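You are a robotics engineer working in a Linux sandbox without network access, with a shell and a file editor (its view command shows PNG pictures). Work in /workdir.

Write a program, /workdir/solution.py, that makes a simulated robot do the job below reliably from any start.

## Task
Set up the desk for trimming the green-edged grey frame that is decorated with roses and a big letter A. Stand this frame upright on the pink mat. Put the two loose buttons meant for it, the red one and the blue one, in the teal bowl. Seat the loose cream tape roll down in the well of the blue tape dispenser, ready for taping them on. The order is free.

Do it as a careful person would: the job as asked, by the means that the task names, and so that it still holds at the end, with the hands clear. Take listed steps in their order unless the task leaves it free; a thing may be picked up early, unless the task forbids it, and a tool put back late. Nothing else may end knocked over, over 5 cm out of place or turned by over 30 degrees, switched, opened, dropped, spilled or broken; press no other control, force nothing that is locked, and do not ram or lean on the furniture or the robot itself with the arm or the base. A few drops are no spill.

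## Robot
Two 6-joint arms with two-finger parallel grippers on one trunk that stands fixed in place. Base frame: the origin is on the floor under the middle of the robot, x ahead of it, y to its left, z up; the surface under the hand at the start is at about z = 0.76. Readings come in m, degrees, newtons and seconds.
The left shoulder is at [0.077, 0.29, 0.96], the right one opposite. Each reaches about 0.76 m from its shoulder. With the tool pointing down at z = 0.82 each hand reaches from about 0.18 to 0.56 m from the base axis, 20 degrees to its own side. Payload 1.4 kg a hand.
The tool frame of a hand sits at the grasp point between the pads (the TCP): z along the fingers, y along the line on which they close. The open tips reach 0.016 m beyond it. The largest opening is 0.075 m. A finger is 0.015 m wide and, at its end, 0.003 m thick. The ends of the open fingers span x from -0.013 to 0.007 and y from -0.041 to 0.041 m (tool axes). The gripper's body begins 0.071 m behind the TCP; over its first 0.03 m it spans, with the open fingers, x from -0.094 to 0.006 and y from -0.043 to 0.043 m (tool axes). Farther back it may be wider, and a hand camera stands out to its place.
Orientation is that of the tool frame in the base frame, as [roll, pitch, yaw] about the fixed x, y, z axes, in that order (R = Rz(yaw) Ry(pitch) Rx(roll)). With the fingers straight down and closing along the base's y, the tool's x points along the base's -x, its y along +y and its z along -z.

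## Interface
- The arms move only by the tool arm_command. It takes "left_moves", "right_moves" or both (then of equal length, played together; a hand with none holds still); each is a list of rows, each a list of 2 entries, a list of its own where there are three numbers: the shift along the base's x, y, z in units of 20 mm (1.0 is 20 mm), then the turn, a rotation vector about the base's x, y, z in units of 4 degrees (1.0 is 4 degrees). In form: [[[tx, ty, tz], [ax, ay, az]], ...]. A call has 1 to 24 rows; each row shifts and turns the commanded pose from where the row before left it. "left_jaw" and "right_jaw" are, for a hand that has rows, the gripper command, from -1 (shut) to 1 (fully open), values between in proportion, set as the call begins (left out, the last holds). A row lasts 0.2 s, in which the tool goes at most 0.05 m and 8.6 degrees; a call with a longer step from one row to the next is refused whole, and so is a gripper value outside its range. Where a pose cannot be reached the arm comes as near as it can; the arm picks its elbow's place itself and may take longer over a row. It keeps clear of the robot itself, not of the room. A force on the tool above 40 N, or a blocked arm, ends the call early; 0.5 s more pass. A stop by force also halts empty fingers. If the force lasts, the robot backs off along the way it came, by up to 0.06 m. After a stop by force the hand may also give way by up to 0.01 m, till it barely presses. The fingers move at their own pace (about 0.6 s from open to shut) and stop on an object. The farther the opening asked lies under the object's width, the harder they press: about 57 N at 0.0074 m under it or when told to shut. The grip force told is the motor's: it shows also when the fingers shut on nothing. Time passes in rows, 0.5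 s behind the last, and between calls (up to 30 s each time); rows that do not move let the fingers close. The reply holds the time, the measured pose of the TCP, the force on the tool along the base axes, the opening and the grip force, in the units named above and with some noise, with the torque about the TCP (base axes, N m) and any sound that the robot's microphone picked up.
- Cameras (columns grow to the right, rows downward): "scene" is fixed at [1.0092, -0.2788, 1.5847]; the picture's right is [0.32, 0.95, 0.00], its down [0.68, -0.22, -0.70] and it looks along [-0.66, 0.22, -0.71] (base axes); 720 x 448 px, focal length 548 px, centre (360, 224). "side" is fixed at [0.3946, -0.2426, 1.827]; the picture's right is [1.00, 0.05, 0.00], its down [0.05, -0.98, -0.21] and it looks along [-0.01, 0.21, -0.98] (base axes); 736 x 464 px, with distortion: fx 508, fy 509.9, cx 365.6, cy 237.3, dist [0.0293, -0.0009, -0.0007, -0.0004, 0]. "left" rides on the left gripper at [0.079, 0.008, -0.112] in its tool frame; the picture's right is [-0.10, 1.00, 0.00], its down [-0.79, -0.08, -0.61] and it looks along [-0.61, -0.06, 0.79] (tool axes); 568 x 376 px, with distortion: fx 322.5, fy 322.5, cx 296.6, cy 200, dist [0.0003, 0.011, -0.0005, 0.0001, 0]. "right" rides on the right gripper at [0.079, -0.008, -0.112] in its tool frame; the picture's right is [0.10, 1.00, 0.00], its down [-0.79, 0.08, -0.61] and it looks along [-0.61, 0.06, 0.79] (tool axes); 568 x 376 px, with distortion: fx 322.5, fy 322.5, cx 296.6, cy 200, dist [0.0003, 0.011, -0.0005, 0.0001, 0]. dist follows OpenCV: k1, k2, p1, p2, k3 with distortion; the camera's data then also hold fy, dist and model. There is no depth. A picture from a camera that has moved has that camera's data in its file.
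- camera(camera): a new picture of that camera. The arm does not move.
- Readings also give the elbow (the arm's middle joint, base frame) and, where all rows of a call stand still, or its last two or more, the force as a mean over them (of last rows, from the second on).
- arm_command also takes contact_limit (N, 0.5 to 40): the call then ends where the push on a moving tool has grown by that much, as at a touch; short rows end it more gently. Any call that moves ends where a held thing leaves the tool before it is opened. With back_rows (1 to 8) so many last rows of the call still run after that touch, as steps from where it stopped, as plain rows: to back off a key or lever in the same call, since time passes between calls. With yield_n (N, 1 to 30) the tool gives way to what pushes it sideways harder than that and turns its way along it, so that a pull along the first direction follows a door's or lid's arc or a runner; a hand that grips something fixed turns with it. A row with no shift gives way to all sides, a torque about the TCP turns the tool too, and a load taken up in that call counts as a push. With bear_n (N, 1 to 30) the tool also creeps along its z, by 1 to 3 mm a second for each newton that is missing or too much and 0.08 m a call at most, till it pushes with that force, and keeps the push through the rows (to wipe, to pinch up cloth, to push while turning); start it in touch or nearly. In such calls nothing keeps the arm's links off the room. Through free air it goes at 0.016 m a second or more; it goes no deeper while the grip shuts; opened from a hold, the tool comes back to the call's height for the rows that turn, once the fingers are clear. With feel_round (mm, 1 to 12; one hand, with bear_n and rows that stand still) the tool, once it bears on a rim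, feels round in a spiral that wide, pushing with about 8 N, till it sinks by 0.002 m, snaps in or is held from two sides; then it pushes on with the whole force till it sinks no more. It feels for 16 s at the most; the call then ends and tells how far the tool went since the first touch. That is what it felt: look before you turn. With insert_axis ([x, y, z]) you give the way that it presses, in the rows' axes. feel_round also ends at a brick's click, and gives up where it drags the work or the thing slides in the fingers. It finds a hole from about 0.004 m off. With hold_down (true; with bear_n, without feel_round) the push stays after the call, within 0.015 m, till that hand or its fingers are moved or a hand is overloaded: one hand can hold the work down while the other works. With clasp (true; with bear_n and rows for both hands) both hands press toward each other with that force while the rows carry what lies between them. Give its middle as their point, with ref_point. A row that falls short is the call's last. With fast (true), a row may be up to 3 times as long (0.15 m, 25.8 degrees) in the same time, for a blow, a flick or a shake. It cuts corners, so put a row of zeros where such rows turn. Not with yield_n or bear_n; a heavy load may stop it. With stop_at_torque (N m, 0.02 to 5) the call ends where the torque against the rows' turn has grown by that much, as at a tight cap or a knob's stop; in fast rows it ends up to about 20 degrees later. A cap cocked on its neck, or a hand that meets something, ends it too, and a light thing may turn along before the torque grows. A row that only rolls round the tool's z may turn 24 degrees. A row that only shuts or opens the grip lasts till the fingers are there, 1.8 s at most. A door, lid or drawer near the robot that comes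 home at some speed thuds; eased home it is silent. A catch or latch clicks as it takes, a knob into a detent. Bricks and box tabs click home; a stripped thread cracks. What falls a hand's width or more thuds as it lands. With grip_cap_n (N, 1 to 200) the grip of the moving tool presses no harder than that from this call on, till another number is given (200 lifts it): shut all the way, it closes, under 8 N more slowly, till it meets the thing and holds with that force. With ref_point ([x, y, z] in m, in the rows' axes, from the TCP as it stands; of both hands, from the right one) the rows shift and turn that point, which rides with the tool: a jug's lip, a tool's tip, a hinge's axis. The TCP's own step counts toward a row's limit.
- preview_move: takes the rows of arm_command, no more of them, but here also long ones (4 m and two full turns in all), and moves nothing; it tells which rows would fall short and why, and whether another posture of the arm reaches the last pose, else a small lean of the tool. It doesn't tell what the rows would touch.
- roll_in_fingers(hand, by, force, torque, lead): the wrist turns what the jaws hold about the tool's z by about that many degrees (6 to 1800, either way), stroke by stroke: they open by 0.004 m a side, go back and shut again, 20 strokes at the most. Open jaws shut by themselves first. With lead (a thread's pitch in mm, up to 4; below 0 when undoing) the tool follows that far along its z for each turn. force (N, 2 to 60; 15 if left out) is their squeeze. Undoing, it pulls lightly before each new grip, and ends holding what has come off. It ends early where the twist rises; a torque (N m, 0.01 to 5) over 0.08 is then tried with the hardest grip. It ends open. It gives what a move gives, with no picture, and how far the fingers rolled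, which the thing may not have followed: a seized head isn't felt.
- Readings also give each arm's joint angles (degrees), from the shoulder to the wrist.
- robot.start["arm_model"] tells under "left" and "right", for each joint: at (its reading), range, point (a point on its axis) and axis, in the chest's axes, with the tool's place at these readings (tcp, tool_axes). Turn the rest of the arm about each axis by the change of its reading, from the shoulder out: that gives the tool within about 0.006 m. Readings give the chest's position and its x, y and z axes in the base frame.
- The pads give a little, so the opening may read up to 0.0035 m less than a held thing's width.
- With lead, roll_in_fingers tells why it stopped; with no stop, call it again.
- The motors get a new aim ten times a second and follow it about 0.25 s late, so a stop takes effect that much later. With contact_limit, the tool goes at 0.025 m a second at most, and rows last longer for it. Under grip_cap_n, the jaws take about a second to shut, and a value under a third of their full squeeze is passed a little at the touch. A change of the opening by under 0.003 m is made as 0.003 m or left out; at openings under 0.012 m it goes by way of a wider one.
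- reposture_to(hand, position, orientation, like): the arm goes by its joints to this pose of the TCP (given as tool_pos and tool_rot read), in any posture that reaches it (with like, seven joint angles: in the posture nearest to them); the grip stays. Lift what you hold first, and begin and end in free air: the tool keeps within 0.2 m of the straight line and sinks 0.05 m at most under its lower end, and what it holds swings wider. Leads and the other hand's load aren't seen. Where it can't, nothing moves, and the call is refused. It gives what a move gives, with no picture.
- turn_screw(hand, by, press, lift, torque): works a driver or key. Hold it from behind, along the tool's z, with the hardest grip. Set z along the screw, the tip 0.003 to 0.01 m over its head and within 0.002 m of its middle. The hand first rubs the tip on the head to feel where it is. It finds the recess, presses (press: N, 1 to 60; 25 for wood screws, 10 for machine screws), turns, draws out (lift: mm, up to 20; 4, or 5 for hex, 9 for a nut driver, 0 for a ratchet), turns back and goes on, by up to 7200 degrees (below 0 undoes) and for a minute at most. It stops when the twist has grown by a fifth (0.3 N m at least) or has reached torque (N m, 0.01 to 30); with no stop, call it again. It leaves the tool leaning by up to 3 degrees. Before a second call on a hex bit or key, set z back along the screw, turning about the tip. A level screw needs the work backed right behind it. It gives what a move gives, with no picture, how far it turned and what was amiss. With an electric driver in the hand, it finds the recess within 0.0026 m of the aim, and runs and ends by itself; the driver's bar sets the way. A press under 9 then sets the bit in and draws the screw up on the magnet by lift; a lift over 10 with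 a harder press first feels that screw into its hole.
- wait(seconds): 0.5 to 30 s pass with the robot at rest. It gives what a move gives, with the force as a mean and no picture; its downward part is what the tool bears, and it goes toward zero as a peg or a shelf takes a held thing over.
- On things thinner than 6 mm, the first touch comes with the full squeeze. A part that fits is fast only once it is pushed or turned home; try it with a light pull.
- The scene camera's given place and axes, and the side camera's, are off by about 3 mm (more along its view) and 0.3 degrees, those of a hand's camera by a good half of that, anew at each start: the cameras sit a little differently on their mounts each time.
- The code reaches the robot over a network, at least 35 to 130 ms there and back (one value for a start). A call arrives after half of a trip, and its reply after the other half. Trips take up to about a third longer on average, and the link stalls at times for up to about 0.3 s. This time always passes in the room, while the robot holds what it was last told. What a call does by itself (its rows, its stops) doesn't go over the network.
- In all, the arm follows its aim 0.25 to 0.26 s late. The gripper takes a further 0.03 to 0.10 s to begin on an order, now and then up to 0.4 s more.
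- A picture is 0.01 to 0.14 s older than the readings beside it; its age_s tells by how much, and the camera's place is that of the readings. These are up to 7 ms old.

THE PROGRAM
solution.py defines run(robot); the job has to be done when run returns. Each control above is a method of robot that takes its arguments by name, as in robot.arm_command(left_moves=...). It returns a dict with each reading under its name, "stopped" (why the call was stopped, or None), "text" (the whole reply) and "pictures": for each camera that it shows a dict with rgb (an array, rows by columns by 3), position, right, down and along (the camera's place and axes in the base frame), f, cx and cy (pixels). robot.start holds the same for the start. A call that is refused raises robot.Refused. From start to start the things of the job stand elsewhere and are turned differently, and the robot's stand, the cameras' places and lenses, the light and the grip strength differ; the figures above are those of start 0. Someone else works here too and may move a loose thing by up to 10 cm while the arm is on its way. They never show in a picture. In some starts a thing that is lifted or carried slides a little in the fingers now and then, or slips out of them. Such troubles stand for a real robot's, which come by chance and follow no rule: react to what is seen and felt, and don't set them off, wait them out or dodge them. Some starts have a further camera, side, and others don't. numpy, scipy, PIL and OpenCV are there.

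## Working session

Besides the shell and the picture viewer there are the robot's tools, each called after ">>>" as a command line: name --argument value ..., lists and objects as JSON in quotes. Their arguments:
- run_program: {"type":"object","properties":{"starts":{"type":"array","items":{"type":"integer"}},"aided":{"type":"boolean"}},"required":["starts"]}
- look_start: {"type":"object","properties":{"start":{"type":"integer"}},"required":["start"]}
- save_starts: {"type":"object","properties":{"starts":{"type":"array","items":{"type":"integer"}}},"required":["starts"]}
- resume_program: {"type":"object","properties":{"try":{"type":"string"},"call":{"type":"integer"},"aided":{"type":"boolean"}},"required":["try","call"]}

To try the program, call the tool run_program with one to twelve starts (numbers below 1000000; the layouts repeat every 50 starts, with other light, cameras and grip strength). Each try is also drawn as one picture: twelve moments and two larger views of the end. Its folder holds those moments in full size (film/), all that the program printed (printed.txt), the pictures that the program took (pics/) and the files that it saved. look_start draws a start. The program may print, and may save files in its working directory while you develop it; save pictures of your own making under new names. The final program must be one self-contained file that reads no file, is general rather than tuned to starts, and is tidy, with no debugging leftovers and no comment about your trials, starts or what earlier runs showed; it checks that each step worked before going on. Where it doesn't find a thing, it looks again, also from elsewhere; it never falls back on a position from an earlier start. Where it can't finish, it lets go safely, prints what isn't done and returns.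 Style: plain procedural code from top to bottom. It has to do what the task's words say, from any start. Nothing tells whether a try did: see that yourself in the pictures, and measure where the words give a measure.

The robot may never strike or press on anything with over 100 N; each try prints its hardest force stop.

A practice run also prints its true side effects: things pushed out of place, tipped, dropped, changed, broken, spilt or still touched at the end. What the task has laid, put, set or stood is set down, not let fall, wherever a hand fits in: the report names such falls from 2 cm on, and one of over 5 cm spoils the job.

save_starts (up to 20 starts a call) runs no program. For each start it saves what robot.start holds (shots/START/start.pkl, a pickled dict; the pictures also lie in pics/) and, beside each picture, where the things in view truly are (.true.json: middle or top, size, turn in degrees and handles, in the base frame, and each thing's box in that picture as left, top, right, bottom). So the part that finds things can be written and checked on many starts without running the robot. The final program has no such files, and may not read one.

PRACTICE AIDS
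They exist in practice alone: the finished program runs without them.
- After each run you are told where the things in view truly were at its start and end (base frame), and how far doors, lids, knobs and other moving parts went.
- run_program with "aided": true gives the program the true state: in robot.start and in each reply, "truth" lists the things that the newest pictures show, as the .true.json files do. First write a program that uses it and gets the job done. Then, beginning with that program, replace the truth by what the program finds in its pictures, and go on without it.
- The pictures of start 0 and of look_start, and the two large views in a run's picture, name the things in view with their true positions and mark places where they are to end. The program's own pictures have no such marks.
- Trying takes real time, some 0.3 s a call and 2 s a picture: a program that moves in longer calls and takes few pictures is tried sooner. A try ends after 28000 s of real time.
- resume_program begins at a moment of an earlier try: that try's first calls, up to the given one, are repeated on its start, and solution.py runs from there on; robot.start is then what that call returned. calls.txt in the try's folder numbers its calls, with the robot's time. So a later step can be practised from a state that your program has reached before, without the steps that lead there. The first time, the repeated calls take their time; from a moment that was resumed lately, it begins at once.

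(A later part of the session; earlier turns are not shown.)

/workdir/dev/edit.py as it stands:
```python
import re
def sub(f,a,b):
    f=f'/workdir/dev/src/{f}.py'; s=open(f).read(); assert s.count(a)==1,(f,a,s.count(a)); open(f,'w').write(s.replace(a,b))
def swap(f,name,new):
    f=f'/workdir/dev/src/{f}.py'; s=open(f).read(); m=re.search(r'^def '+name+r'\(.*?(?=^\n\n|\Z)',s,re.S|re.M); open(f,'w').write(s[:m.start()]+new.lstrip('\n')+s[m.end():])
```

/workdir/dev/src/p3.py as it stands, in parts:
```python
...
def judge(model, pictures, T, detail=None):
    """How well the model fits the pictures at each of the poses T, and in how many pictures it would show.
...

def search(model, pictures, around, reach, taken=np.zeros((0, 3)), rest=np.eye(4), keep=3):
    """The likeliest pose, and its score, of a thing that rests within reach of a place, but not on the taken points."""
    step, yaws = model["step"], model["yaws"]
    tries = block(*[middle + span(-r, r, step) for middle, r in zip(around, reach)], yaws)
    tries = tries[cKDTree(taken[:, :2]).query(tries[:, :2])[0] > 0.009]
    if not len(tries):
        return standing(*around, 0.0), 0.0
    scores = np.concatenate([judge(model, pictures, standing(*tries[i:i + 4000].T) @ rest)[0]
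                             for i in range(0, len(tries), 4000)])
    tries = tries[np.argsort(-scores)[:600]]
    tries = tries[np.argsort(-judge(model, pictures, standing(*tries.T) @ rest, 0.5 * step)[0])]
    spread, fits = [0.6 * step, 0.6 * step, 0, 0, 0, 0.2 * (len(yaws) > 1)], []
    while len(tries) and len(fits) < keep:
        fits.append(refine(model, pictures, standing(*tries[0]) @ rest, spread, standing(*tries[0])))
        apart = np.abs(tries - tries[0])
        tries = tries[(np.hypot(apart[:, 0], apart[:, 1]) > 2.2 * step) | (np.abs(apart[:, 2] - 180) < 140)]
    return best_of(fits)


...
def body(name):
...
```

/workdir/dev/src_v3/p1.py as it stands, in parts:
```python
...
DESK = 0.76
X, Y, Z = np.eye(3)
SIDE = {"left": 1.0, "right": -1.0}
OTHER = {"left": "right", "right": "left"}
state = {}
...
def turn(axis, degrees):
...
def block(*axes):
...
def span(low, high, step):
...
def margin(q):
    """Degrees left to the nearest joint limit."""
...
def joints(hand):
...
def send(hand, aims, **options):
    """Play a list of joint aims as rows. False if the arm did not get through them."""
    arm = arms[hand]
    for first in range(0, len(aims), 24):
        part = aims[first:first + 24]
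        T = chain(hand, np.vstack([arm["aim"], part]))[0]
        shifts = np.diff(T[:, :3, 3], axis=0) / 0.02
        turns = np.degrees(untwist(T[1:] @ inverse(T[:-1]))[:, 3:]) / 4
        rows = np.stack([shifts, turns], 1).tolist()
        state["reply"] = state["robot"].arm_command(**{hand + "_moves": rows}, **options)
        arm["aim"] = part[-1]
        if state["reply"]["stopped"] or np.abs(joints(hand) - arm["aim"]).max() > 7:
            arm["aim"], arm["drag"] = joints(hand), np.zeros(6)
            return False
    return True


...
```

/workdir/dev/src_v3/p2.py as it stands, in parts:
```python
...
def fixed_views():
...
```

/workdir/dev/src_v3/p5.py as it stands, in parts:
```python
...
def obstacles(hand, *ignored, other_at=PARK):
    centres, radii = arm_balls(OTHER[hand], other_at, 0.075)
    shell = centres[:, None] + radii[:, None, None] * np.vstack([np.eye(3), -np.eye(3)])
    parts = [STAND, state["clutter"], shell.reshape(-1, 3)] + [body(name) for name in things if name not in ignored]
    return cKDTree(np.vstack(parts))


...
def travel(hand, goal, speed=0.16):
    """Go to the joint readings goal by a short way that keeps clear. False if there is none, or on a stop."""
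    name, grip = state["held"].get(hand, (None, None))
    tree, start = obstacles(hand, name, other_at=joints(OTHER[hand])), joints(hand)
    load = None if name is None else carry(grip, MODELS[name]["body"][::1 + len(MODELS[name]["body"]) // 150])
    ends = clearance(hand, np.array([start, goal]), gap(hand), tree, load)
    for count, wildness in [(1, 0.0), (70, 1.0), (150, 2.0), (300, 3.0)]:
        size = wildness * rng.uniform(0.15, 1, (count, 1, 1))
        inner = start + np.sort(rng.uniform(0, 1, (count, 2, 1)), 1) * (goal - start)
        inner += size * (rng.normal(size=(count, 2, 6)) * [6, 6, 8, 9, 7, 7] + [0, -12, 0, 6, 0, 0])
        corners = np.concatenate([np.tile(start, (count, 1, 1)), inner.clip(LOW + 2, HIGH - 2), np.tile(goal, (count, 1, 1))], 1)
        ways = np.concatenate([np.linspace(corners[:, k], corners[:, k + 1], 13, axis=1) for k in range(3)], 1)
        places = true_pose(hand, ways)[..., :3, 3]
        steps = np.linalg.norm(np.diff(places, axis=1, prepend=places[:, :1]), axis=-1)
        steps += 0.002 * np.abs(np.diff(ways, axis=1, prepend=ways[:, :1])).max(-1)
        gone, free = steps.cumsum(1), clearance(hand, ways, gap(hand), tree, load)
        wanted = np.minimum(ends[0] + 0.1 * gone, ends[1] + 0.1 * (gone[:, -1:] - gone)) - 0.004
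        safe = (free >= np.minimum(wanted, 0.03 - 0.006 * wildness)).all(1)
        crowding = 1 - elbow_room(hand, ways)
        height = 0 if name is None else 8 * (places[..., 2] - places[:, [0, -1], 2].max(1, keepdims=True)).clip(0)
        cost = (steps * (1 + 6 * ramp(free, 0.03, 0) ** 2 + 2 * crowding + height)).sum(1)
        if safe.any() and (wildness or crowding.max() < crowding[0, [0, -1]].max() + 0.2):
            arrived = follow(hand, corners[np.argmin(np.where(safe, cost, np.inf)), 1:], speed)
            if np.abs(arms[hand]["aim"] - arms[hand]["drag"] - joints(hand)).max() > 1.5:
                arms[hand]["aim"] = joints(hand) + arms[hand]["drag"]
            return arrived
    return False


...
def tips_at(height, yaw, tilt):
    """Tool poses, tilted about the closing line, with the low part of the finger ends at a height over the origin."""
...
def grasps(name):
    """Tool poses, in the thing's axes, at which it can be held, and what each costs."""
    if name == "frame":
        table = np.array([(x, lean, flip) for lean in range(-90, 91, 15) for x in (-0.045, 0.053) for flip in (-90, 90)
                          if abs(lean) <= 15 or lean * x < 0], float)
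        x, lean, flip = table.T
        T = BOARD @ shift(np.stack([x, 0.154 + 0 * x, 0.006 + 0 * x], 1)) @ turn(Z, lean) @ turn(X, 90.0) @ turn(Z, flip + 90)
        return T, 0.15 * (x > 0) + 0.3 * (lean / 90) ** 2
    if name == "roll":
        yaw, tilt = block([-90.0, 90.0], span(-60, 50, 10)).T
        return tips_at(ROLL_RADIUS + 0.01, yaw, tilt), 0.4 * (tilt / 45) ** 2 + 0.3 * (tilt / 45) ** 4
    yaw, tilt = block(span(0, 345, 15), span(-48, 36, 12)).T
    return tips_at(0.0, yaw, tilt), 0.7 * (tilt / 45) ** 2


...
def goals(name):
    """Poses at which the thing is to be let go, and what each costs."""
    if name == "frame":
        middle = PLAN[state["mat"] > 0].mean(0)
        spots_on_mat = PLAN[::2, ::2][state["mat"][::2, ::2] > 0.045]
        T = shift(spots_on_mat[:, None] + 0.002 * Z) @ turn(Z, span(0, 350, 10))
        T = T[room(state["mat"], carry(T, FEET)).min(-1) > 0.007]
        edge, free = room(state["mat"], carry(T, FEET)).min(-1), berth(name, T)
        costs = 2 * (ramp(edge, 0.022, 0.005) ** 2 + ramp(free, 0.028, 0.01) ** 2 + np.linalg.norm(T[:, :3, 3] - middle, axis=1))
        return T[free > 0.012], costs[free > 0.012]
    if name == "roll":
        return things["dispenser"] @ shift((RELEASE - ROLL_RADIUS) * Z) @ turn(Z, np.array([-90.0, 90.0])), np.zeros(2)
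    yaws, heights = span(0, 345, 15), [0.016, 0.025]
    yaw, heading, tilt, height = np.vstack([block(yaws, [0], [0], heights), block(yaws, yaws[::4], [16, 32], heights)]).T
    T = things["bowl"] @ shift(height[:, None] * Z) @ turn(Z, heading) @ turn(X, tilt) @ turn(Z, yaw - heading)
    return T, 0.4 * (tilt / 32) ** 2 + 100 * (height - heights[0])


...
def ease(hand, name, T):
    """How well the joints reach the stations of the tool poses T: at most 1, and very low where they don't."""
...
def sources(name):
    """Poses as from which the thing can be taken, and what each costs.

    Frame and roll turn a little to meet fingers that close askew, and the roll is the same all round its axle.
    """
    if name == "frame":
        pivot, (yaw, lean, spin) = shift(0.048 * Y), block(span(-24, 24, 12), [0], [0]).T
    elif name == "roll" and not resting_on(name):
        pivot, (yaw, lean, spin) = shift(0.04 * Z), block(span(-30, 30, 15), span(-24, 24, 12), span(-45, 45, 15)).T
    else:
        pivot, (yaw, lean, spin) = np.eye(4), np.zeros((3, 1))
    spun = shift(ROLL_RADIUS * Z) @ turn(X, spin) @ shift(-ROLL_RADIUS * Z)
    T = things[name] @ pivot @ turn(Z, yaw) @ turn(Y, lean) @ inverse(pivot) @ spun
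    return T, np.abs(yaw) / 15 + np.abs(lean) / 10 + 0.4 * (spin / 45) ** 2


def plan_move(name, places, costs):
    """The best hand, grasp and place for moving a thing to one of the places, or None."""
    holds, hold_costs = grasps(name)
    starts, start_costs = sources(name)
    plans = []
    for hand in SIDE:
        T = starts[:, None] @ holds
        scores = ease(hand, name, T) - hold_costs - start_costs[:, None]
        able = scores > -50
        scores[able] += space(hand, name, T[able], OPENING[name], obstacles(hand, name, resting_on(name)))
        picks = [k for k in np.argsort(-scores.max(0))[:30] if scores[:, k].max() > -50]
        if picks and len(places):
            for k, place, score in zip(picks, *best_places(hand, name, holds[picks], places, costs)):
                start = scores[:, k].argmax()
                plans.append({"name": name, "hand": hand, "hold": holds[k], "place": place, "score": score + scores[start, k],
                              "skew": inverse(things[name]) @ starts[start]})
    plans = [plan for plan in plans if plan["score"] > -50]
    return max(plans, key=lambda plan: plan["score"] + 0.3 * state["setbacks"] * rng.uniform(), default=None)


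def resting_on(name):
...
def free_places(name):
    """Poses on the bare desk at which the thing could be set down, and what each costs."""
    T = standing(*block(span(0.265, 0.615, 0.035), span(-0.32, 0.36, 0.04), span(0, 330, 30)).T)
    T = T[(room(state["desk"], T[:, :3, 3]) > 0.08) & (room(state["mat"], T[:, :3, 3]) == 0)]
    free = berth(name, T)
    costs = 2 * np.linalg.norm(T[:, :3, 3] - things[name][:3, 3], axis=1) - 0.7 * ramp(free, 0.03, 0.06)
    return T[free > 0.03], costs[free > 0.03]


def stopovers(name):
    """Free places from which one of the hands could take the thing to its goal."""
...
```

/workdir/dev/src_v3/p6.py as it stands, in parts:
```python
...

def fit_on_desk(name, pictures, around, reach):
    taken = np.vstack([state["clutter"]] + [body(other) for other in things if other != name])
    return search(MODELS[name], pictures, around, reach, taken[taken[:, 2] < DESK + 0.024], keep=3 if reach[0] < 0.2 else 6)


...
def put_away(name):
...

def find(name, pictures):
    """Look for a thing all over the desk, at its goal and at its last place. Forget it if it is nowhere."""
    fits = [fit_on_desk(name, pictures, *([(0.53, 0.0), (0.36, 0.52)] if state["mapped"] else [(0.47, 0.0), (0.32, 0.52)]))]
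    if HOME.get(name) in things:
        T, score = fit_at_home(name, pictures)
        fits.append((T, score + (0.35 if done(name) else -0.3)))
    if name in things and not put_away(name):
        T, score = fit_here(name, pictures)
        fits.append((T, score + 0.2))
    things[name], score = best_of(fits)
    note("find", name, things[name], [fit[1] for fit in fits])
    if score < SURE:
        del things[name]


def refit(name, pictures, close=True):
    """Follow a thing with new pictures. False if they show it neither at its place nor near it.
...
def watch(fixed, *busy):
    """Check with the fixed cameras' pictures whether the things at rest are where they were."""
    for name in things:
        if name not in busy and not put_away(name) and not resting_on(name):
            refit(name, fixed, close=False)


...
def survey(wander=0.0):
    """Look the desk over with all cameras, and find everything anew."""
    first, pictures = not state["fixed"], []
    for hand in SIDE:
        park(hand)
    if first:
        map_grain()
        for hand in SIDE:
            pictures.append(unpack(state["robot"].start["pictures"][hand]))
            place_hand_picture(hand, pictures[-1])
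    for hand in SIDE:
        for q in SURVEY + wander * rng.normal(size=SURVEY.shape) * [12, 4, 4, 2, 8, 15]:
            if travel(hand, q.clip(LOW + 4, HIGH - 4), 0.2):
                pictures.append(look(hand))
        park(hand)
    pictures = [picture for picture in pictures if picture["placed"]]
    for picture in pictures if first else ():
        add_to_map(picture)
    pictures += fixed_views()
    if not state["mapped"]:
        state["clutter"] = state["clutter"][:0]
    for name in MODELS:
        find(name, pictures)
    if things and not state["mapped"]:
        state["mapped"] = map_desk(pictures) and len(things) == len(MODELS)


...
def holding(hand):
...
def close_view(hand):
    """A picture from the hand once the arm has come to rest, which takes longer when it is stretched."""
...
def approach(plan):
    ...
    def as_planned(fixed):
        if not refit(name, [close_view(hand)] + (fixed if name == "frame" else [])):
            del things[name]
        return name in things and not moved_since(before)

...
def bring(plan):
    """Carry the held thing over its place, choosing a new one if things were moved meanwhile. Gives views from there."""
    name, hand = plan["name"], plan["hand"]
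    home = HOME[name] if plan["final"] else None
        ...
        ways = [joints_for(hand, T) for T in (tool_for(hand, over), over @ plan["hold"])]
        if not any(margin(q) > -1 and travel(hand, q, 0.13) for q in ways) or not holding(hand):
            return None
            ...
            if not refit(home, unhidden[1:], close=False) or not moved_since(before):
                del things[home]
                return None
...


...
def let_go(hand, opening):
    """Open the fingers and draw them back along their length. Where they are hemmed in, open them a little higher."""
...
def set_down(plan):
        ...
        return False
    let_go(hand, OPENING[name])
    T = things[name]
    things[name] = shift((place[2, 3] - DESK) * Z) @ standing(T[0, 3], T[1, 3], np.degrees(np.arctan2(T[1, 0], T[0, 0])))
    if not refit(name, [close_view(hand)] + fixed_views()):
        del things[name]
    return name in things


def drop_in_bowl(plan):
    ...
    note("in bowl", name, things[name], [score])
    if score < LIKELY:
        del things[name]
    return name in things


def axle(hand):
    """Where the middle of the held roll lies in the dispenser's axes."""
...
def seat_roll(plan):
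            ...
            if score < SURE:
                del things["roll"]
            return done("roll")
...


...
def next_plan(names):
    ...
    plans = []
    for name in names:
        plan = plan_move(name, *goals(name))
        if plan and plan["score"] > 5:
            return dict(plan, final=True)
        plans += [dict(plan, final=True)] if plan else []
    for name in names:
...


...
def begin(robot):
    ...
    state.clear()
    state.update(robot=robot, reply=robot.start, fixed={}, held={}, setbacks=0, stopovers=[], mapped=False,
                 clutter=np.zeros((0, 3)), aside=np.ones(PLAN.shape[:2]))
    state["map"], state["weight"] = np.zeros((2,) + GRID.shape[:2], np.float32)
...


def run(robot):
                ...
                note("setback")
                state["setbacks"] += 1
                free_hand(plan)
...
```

```bash
cd /workdir/dev; cat > e_fix2.py <<'EOF'
from edit import *
# p1
sub('p1','''        state["reply"] = state["robot"].arm_command(**{hand + "_moves": rows}, **options)
        arm["aim"] = part[-1]
        if state["reply"]["stopped"] or np.abs(joints(hand) - arm["aim"]).max() > 7:''','''        try:
            state["reply"] = state["robot"].arm_command(**{hand + "_moves": rows}, **options)
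        except state["robot"].Refused:
            return False
        arm["aim"] = part[-1]
        if state["reply"]["stopped"] or np.abs(joints(hand) - arm["aim"]).max() > 9:''')
sub('p1','''    arm = arms[hand]
    path = np.vstack([joints(hand), path])
''','''    arm, path = arms[hand], np.vstack([joints(hand), path])
    if np.isnan(path).any():
        return False
''')
# p5
sub('p5','''    name, grip = state["held"].get(hand, (None, None))
    tree, start''','''    name, grip = state["held"].get(hand, (None, None))
    if margin(goal) < -1 or (name and not holding(hand)):
        return False
    tree, start''')
sub('p5','''            if np.abs(arms[hand]["aim"] - arms''','''            if name is None and np.abs(arms[hand]["aim"] - arms''')
sub('p5','''[STAND, state["clutter"], shell''','''[STAND, state["clutter"], state["unsure"], shell''')
sub('p5','''    yaw, tilt = block(span(0, 345, 15), span(-48, 36, 12)).T
    return tips_at(0.0, yaw, tilt), 0.7 * (tilt / 45) ** 2''','''    tilt = span(-36, 36, 12)
    return tips_at(0.0, 0.0, tilt), 1.5 * (tilt / 45) ** 2''')
sub('p5','''block(yaws, yaws[::4], [16, 32], heights)''','''block(yaws, yaws[::2], [16, 32, 46], heights)''')
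sub('p5','''    Frame and roll turn a little to meet fingers that close askew, and the roll is the same all round its axle.
''','''    Frame and roll turn a little to meet fingers that close askew. The roll and the buttons are the same all round.
''')
sub('p5','''    if name == "frame":
        pivot, (yaw''','''    if "button" in name:
        return things[name] @ turn(Z, span(0, 345, 15)), np.zeros(24)
    if name == "frame":
        pivot, (yaw''')
sub('p5','''    elif name == "roll" and not resting_on(name):''','''    elif not resting_on(name):''')
sub('p5','''        scores = ease(hand, name, T) - hold_costs - start_costs[:, None]
''','''        scores = ease(hand, name, T) - hold_costs - start_costs[:, None]
        scores += 0.3 * min(state["setbacks"].count(name), 3) * rng.uniform(-1, 1, scores.shape)
''')
sub('p5','''[k for k in np.argsort(-scores.max(0))[:30] if scores[:, k].max() > -50]
        if picks and len(places):''','''np.nonzero(scores.max(0) > -50)[0]
        if len(picks) and len(places):''')
sub('p5','''    plans = [plan for plan in plans if plan["score"] > -50]
    return max(plans, key=lambda plan: plan["score"] + 0.3 * state["setbacks"] * rng.uniform(), default=None)''','''    return best_plan([plan for plan in plans if plan["score"] > -50])


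def best_plan(plans):
    return max(plans, key=lambda plan: plan["score"], default=None)''')
sub('p5','''    return T[free > 0.03], costs[free > 0.03]''','''    return T[free > 0.03], costs[free > 0.03]''')
# p6
sub('p6','''    return search(MODELS[name], pictures, around, reach, taken[taken[:, 2] < DESK + 0.024], keep=3 if reach[0] < 0.2 else 6)''',
'''    T, score = search(MODELS[name], pictures, around, reach, taken[taken[:, 2] < DESK + 0.024], keep=3 if reach[0] < 0.2 else 6)
    return T, score - 0.25 * ("button" in name)''')
sub('p6','''def fit_on_desk(name, pictures, around, reach):
''','''def fit_on_desk(name, pictures, around, reach):
    """The best fit on the free desk. Chance likenesses of a button are common, so its fits count for less."""
''')
sub('p6','''        if name not in busy and not put_away(name) and not resting_on(name):
            refit(name, fixed, close=False)''','''        in_view = judge(MODELS[name], fixed, things[name][None])[1] > 0.4
        if in_view and name not in busy and not put_away(name) and not resting_on(name):
            refit(name, fixed, close=False)''')
sub('p6','''def find(name, pictures):''','''def lose(name):
    """Forget a thing. Till the next survey the arms keep off the place under where it last was."""
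    points = body(name)
    state["unsure"] = np.vstack([state["unsure"], points + (DESK - points[:, 2].min()) * Z])
    del things[name]


def find(name, pictures):''')
sub('p6','''    pictures += fixed_views()
    if not state["mapped"]:''','''    pictures += fixed_views()
    state["unsure"] = NOTHING
    if not state["mapped"]:''')
sub('p6','''state["clutter"] = state["clutter"][:0]''','''state["clutter"] = NOTHING''')
sub('p6','''setbacks=0, stopovers=[], mapped=False,
                 clutter=np.zeros((0, 3)),''','''setbacks=[], stopovers=[], mapped=False,
                 clutter=NOTHING, unsure=NOTHING,''')
sub('p3','''taken=np.zeros((0, 3))''','''taken=NOTHING''')
sub('p1','''X, Y, Z = np.eye(3)
''','''X, Y, Z = np.eye(3)
NOTHING = np.zeros((0, 3))
''')
sub('p6','''(fixed if name == "frame" else [])):
            del things[name]''','''(fixed if name == "frame" else [])):
            lose(name)''')
sub('p6','''        if not any(margin(q) > -1 and travel(hand, q, 0.13) for q in ways)''','''        if not any(travel(hand, q, 0.13) for q in ways)''')
sub('p6','''                del things[home]''','''                lose(home)''')
sub('p6','''    if not refit(name, [close_view(hand)] + fixed_views()):
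        del things[name]''','''    if not refit(name, [close_view(hand)] + fixed_views()):
        lose(name)''')
sub('p6','''    if score < LIKELY:
        del things[name]''','''    if score < LIKELY:
        lose(name)''')
sub('p6','''                del things["roll"]''','''                lose("roll")''')
sub('p6','''        let_go(hand, OPENING[name])
        del things[name]''','''        let_go(hand, OPENING[name])
        lose(name)''')
sub('p6','''    for name in names:
        plan = plan_move(name, *stopovers(name))
        plans += [dict(plan, final=False, score=plan["score"] / 2 - 1 - state["stopovers"].count(name))] if plan else []
    return max(plans, key=lambda plan: plan["score"], default=None)''','''    for name in names:
        made = state["stopovers"].count(name)
        plan = plan_move(name, *stopovers(name)) if made < 4 else None
        plans += [dict(plan, final=False, score=plan["score"] / 2 - 1 - made)] if plan else []
    return best_plan(plans)''')
sub('p6','''state["setbacks"] += 1''','''state["setbacks"].append(plan["name"])''')
EOF
python3 e_fix2.py && (python3 t23.py $(seq 0 19) > /tmp/a.txt & python3 t23.py $(seq 20 39) > /tmp/b.txt; wait); cat /tmp/a.txt /tmp/b.txt
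```

```text
 0 | l 7.0 t40,40 | l 6.3 t39,39 e11 k0 | r 7.1 t0,0 | r 6.7 t0,0 lever 102 1s
 1 | r 7.2 t20,20 | l 5.0 t48,48 e12 k0 | r 7.0 t12,12 | r 6.6 t0,0 lever 68 1s
 2 | l 7.8 t20,20 | l 6.1 t41,41 e11 k0 | l 6.9 t12,28 | r 6.7 t0,0 lever 113 1s
 3 | l 7.6 t30,30 | l 6.3 t39,39 e14 k0 | l 6.5 t24,40 | r 6.7 t0,0 lever 81 1s
 4 | r 7.8 t20,20 | l 6.6 t41,41 e16 k0 | r 6.4 t24,24 | r 6.6 t0,0 lever 70 1s
 5 | r 7.7 t20,20 | l 4.9 t57,57 e11 k0 | r 7.1 t0,0 | r 6.7 t0,0 lever 164 1s
 6 | l 7.6 t30,30 | l 6.7 t41,41 e14 k0 | l 6.5 t24,40 | r 6.3 t12,14 lever 99 1s
 7 | r 7.7 t10,10 | r 5.2 t57,57 e9 k0 | r 6.9 t0,nan | r 6.5 t0,16 lever 40 1s
 8 | r 7.3 t40,40 | l 3.0 t67,67 e8 k0 | r 6.9 t12,28 | r 6.6 t0,16 lever 203 1s
 9 | r 7.5 t20,20 | r 4.3 t67,67 e8 k0 | r 5.6 t24,24 | r 6.7 t0,0 lever 63 1s
10 | r 7.8 t20,20 | r 5.6 t67,67 e8 k0 | r 6.6 t12,5 | r 6.7 t0,0 lever 73 1s
11 | r 4.8 t40,40 | l 5.8 t41,41 e8 k0 | r 6.5 t24,40 | r 5.6 t36,36 lever 134 1s
12 | r 7.4 t20,20 | r 4.4 t41,41 e8 k0 | r 5.3 t24,24 | r 6.5 t0,16 lever 53 1s
13 | l 7.8 t20,20 | l 5.5 t41,41 e14 k0 | r 6.9 t0,0 | r 6.6 t0,16 lever 90 1s
14 | r 7.9 t10,10 | l 5.3 t48,48 e9 k0 | r 6.6 t12,12 | r 6.7 t0,0 lever 132 1s
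15 | r 8.0 t10,10 | l 4.9 t39,39 e11 k0 | r 7.1 t0,nan | r 6.7 t0,nan lever 155 1s
16 | r 6.7 t30,30 | r 6.3 t41,41 e11 k0 | r 6.7 t0,0 | r 6.3 t0,16 lever 36 1s
17 | r 7.6 t30,30 | l 5.1 t48,48 e11 k0 | r 5.9 t24,40 | r 6.5 t12,27 lever 154 1s
18 | r 7.8 t20,20 | l 7.0 t41,41 e16 k0 | r 7.1 t0,0 | r 6.7 t0,0 lever 129 1s
19 | l 7.7 t20,20 | r 5.9 t48,48 e12 k0 | l 6.4 t12,28 | r 6.7 t0,0 lever 135 1s
20 | r 7.9 t10,10 | l 4.5 t41,41 e11 k0 | r 7.1 t12,12 | r 6.7 t0,0 lever 128 1s
21 | l 7.6 t30,30 | l 5.4 t57,57 e8 k0 | r 7.1 t0,0 | r 6.7 t0,0 lever 126 1s
22 | r 7.9 t10,10 | r 6.5 t48,48 e16 k0 | r 7.1 t12,12 | r 6.7 t0,0 lever 119 1s
23 | r 6.0 t50,50 | l 6.3 t39,39 e11 k0 | r 6.3 t12,44 | r 5.2 t24,40 lever 178 1s
24 | r 7.7 t20,20 | l 5.3 t48,48 e12 k0 | r 7.1 t0,0 | r 6.5 t12,12 lever 173 1s
25 | r 7.0 t10,10 | r 6.7 t41,41 e11 k0 | r 7.0 t0,0 | r 6.7 t0,0 lever 167 1s
26 | r 8.0 t10,10 | l 6.4 t41,41 e14 k0 | r 6.5 t12,5 | r 6.6 t0,16 lever 71 1s
27 | l 7.8 t20,20 | l 6.2 t41,41 e9 k0 | r 7.1 t0,0 | r 6.7 t0,0 lever 133 1s
28 | r 8.0 t10,10 | l 4.9 t48,48 e8 k0 | r 7.0 t12,4 | r 6.7 t0,0 lever 64 1s
29 | l 7.5 t30,30 | l 6.1 t48,48 e9 k0 | r 7.1 t0,0 | r 6.7 t0,0 lever 109 1s
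30 | r 7.8 t20,20 | r 4.1 t67,67 e11 k-24 | r 7.1 t12,12 | r 6.7 t0,0 lever 143 1s
31 | l 7.3 t40,40 | l 6.8 t39,39 e14 k0 | r 7.1 t0,nan | r 6.7 t0,nan lever 166 1s
32 | r 8.0 t10,10 | r 6.0 t48,48 e16 k0 | r 6.9 t0,nan | r 6.5 t0,16 lever 118 1s
33 | r 6.7 t20,20 | r 6.1 t48,48 e9 k0 | r 7.1 t0,0 | r 6.7 t0,0 lever 62 1s
34 | r 7.7 t20,20 | l 6.1 t39,39 e12 k0 | r 7.1 t0,0 | r 6.7 t0,0 lever 125 1s
35 | r 8.0 t10,10 | l 6.8 t41,41 e11 k0 | r 7.1 t0,0 | r 6.7 t0,0 lever 92 1s
36 | l 8.0 t10,10 | l 5.8 t48,48 e12 k0 | l 6.9 t12,28 | r 6.7 t0,0 lever 141 1s
37 | r 7.2 t20,20 | r 6.6 t57,57 e12 k0 | r 6.9 t0,0 | r 6.4 t0,0 lever 38 1s
38 | r 6.0 t40,40 | r 5.3 t67,67 e11 k0 | r 7.1 t12,12 | r 6.6 t0,16 lever 183 1s
39 | r 7.8 t20,20 | l 5.2 t67,67 e12 k0 | r 6.9 t0,0 | r 6.4 t12,14 lever 74 1s/workdir/dev/t23.py:16: RuntimeWarning: invalid value encountered in arccos
  tl=[np.degrees(np.arccos(-(T@p['hold'])[2,2])) for T in (things[n],p['place'])]
/workdir/dev/t23.py:16: RuntimeWarning: invalid value encountered in arccos
  tl=[np.degrees(np.arccos(-(T@p['hold'])[2,2])) for T in (things[n],p['place'])]
```

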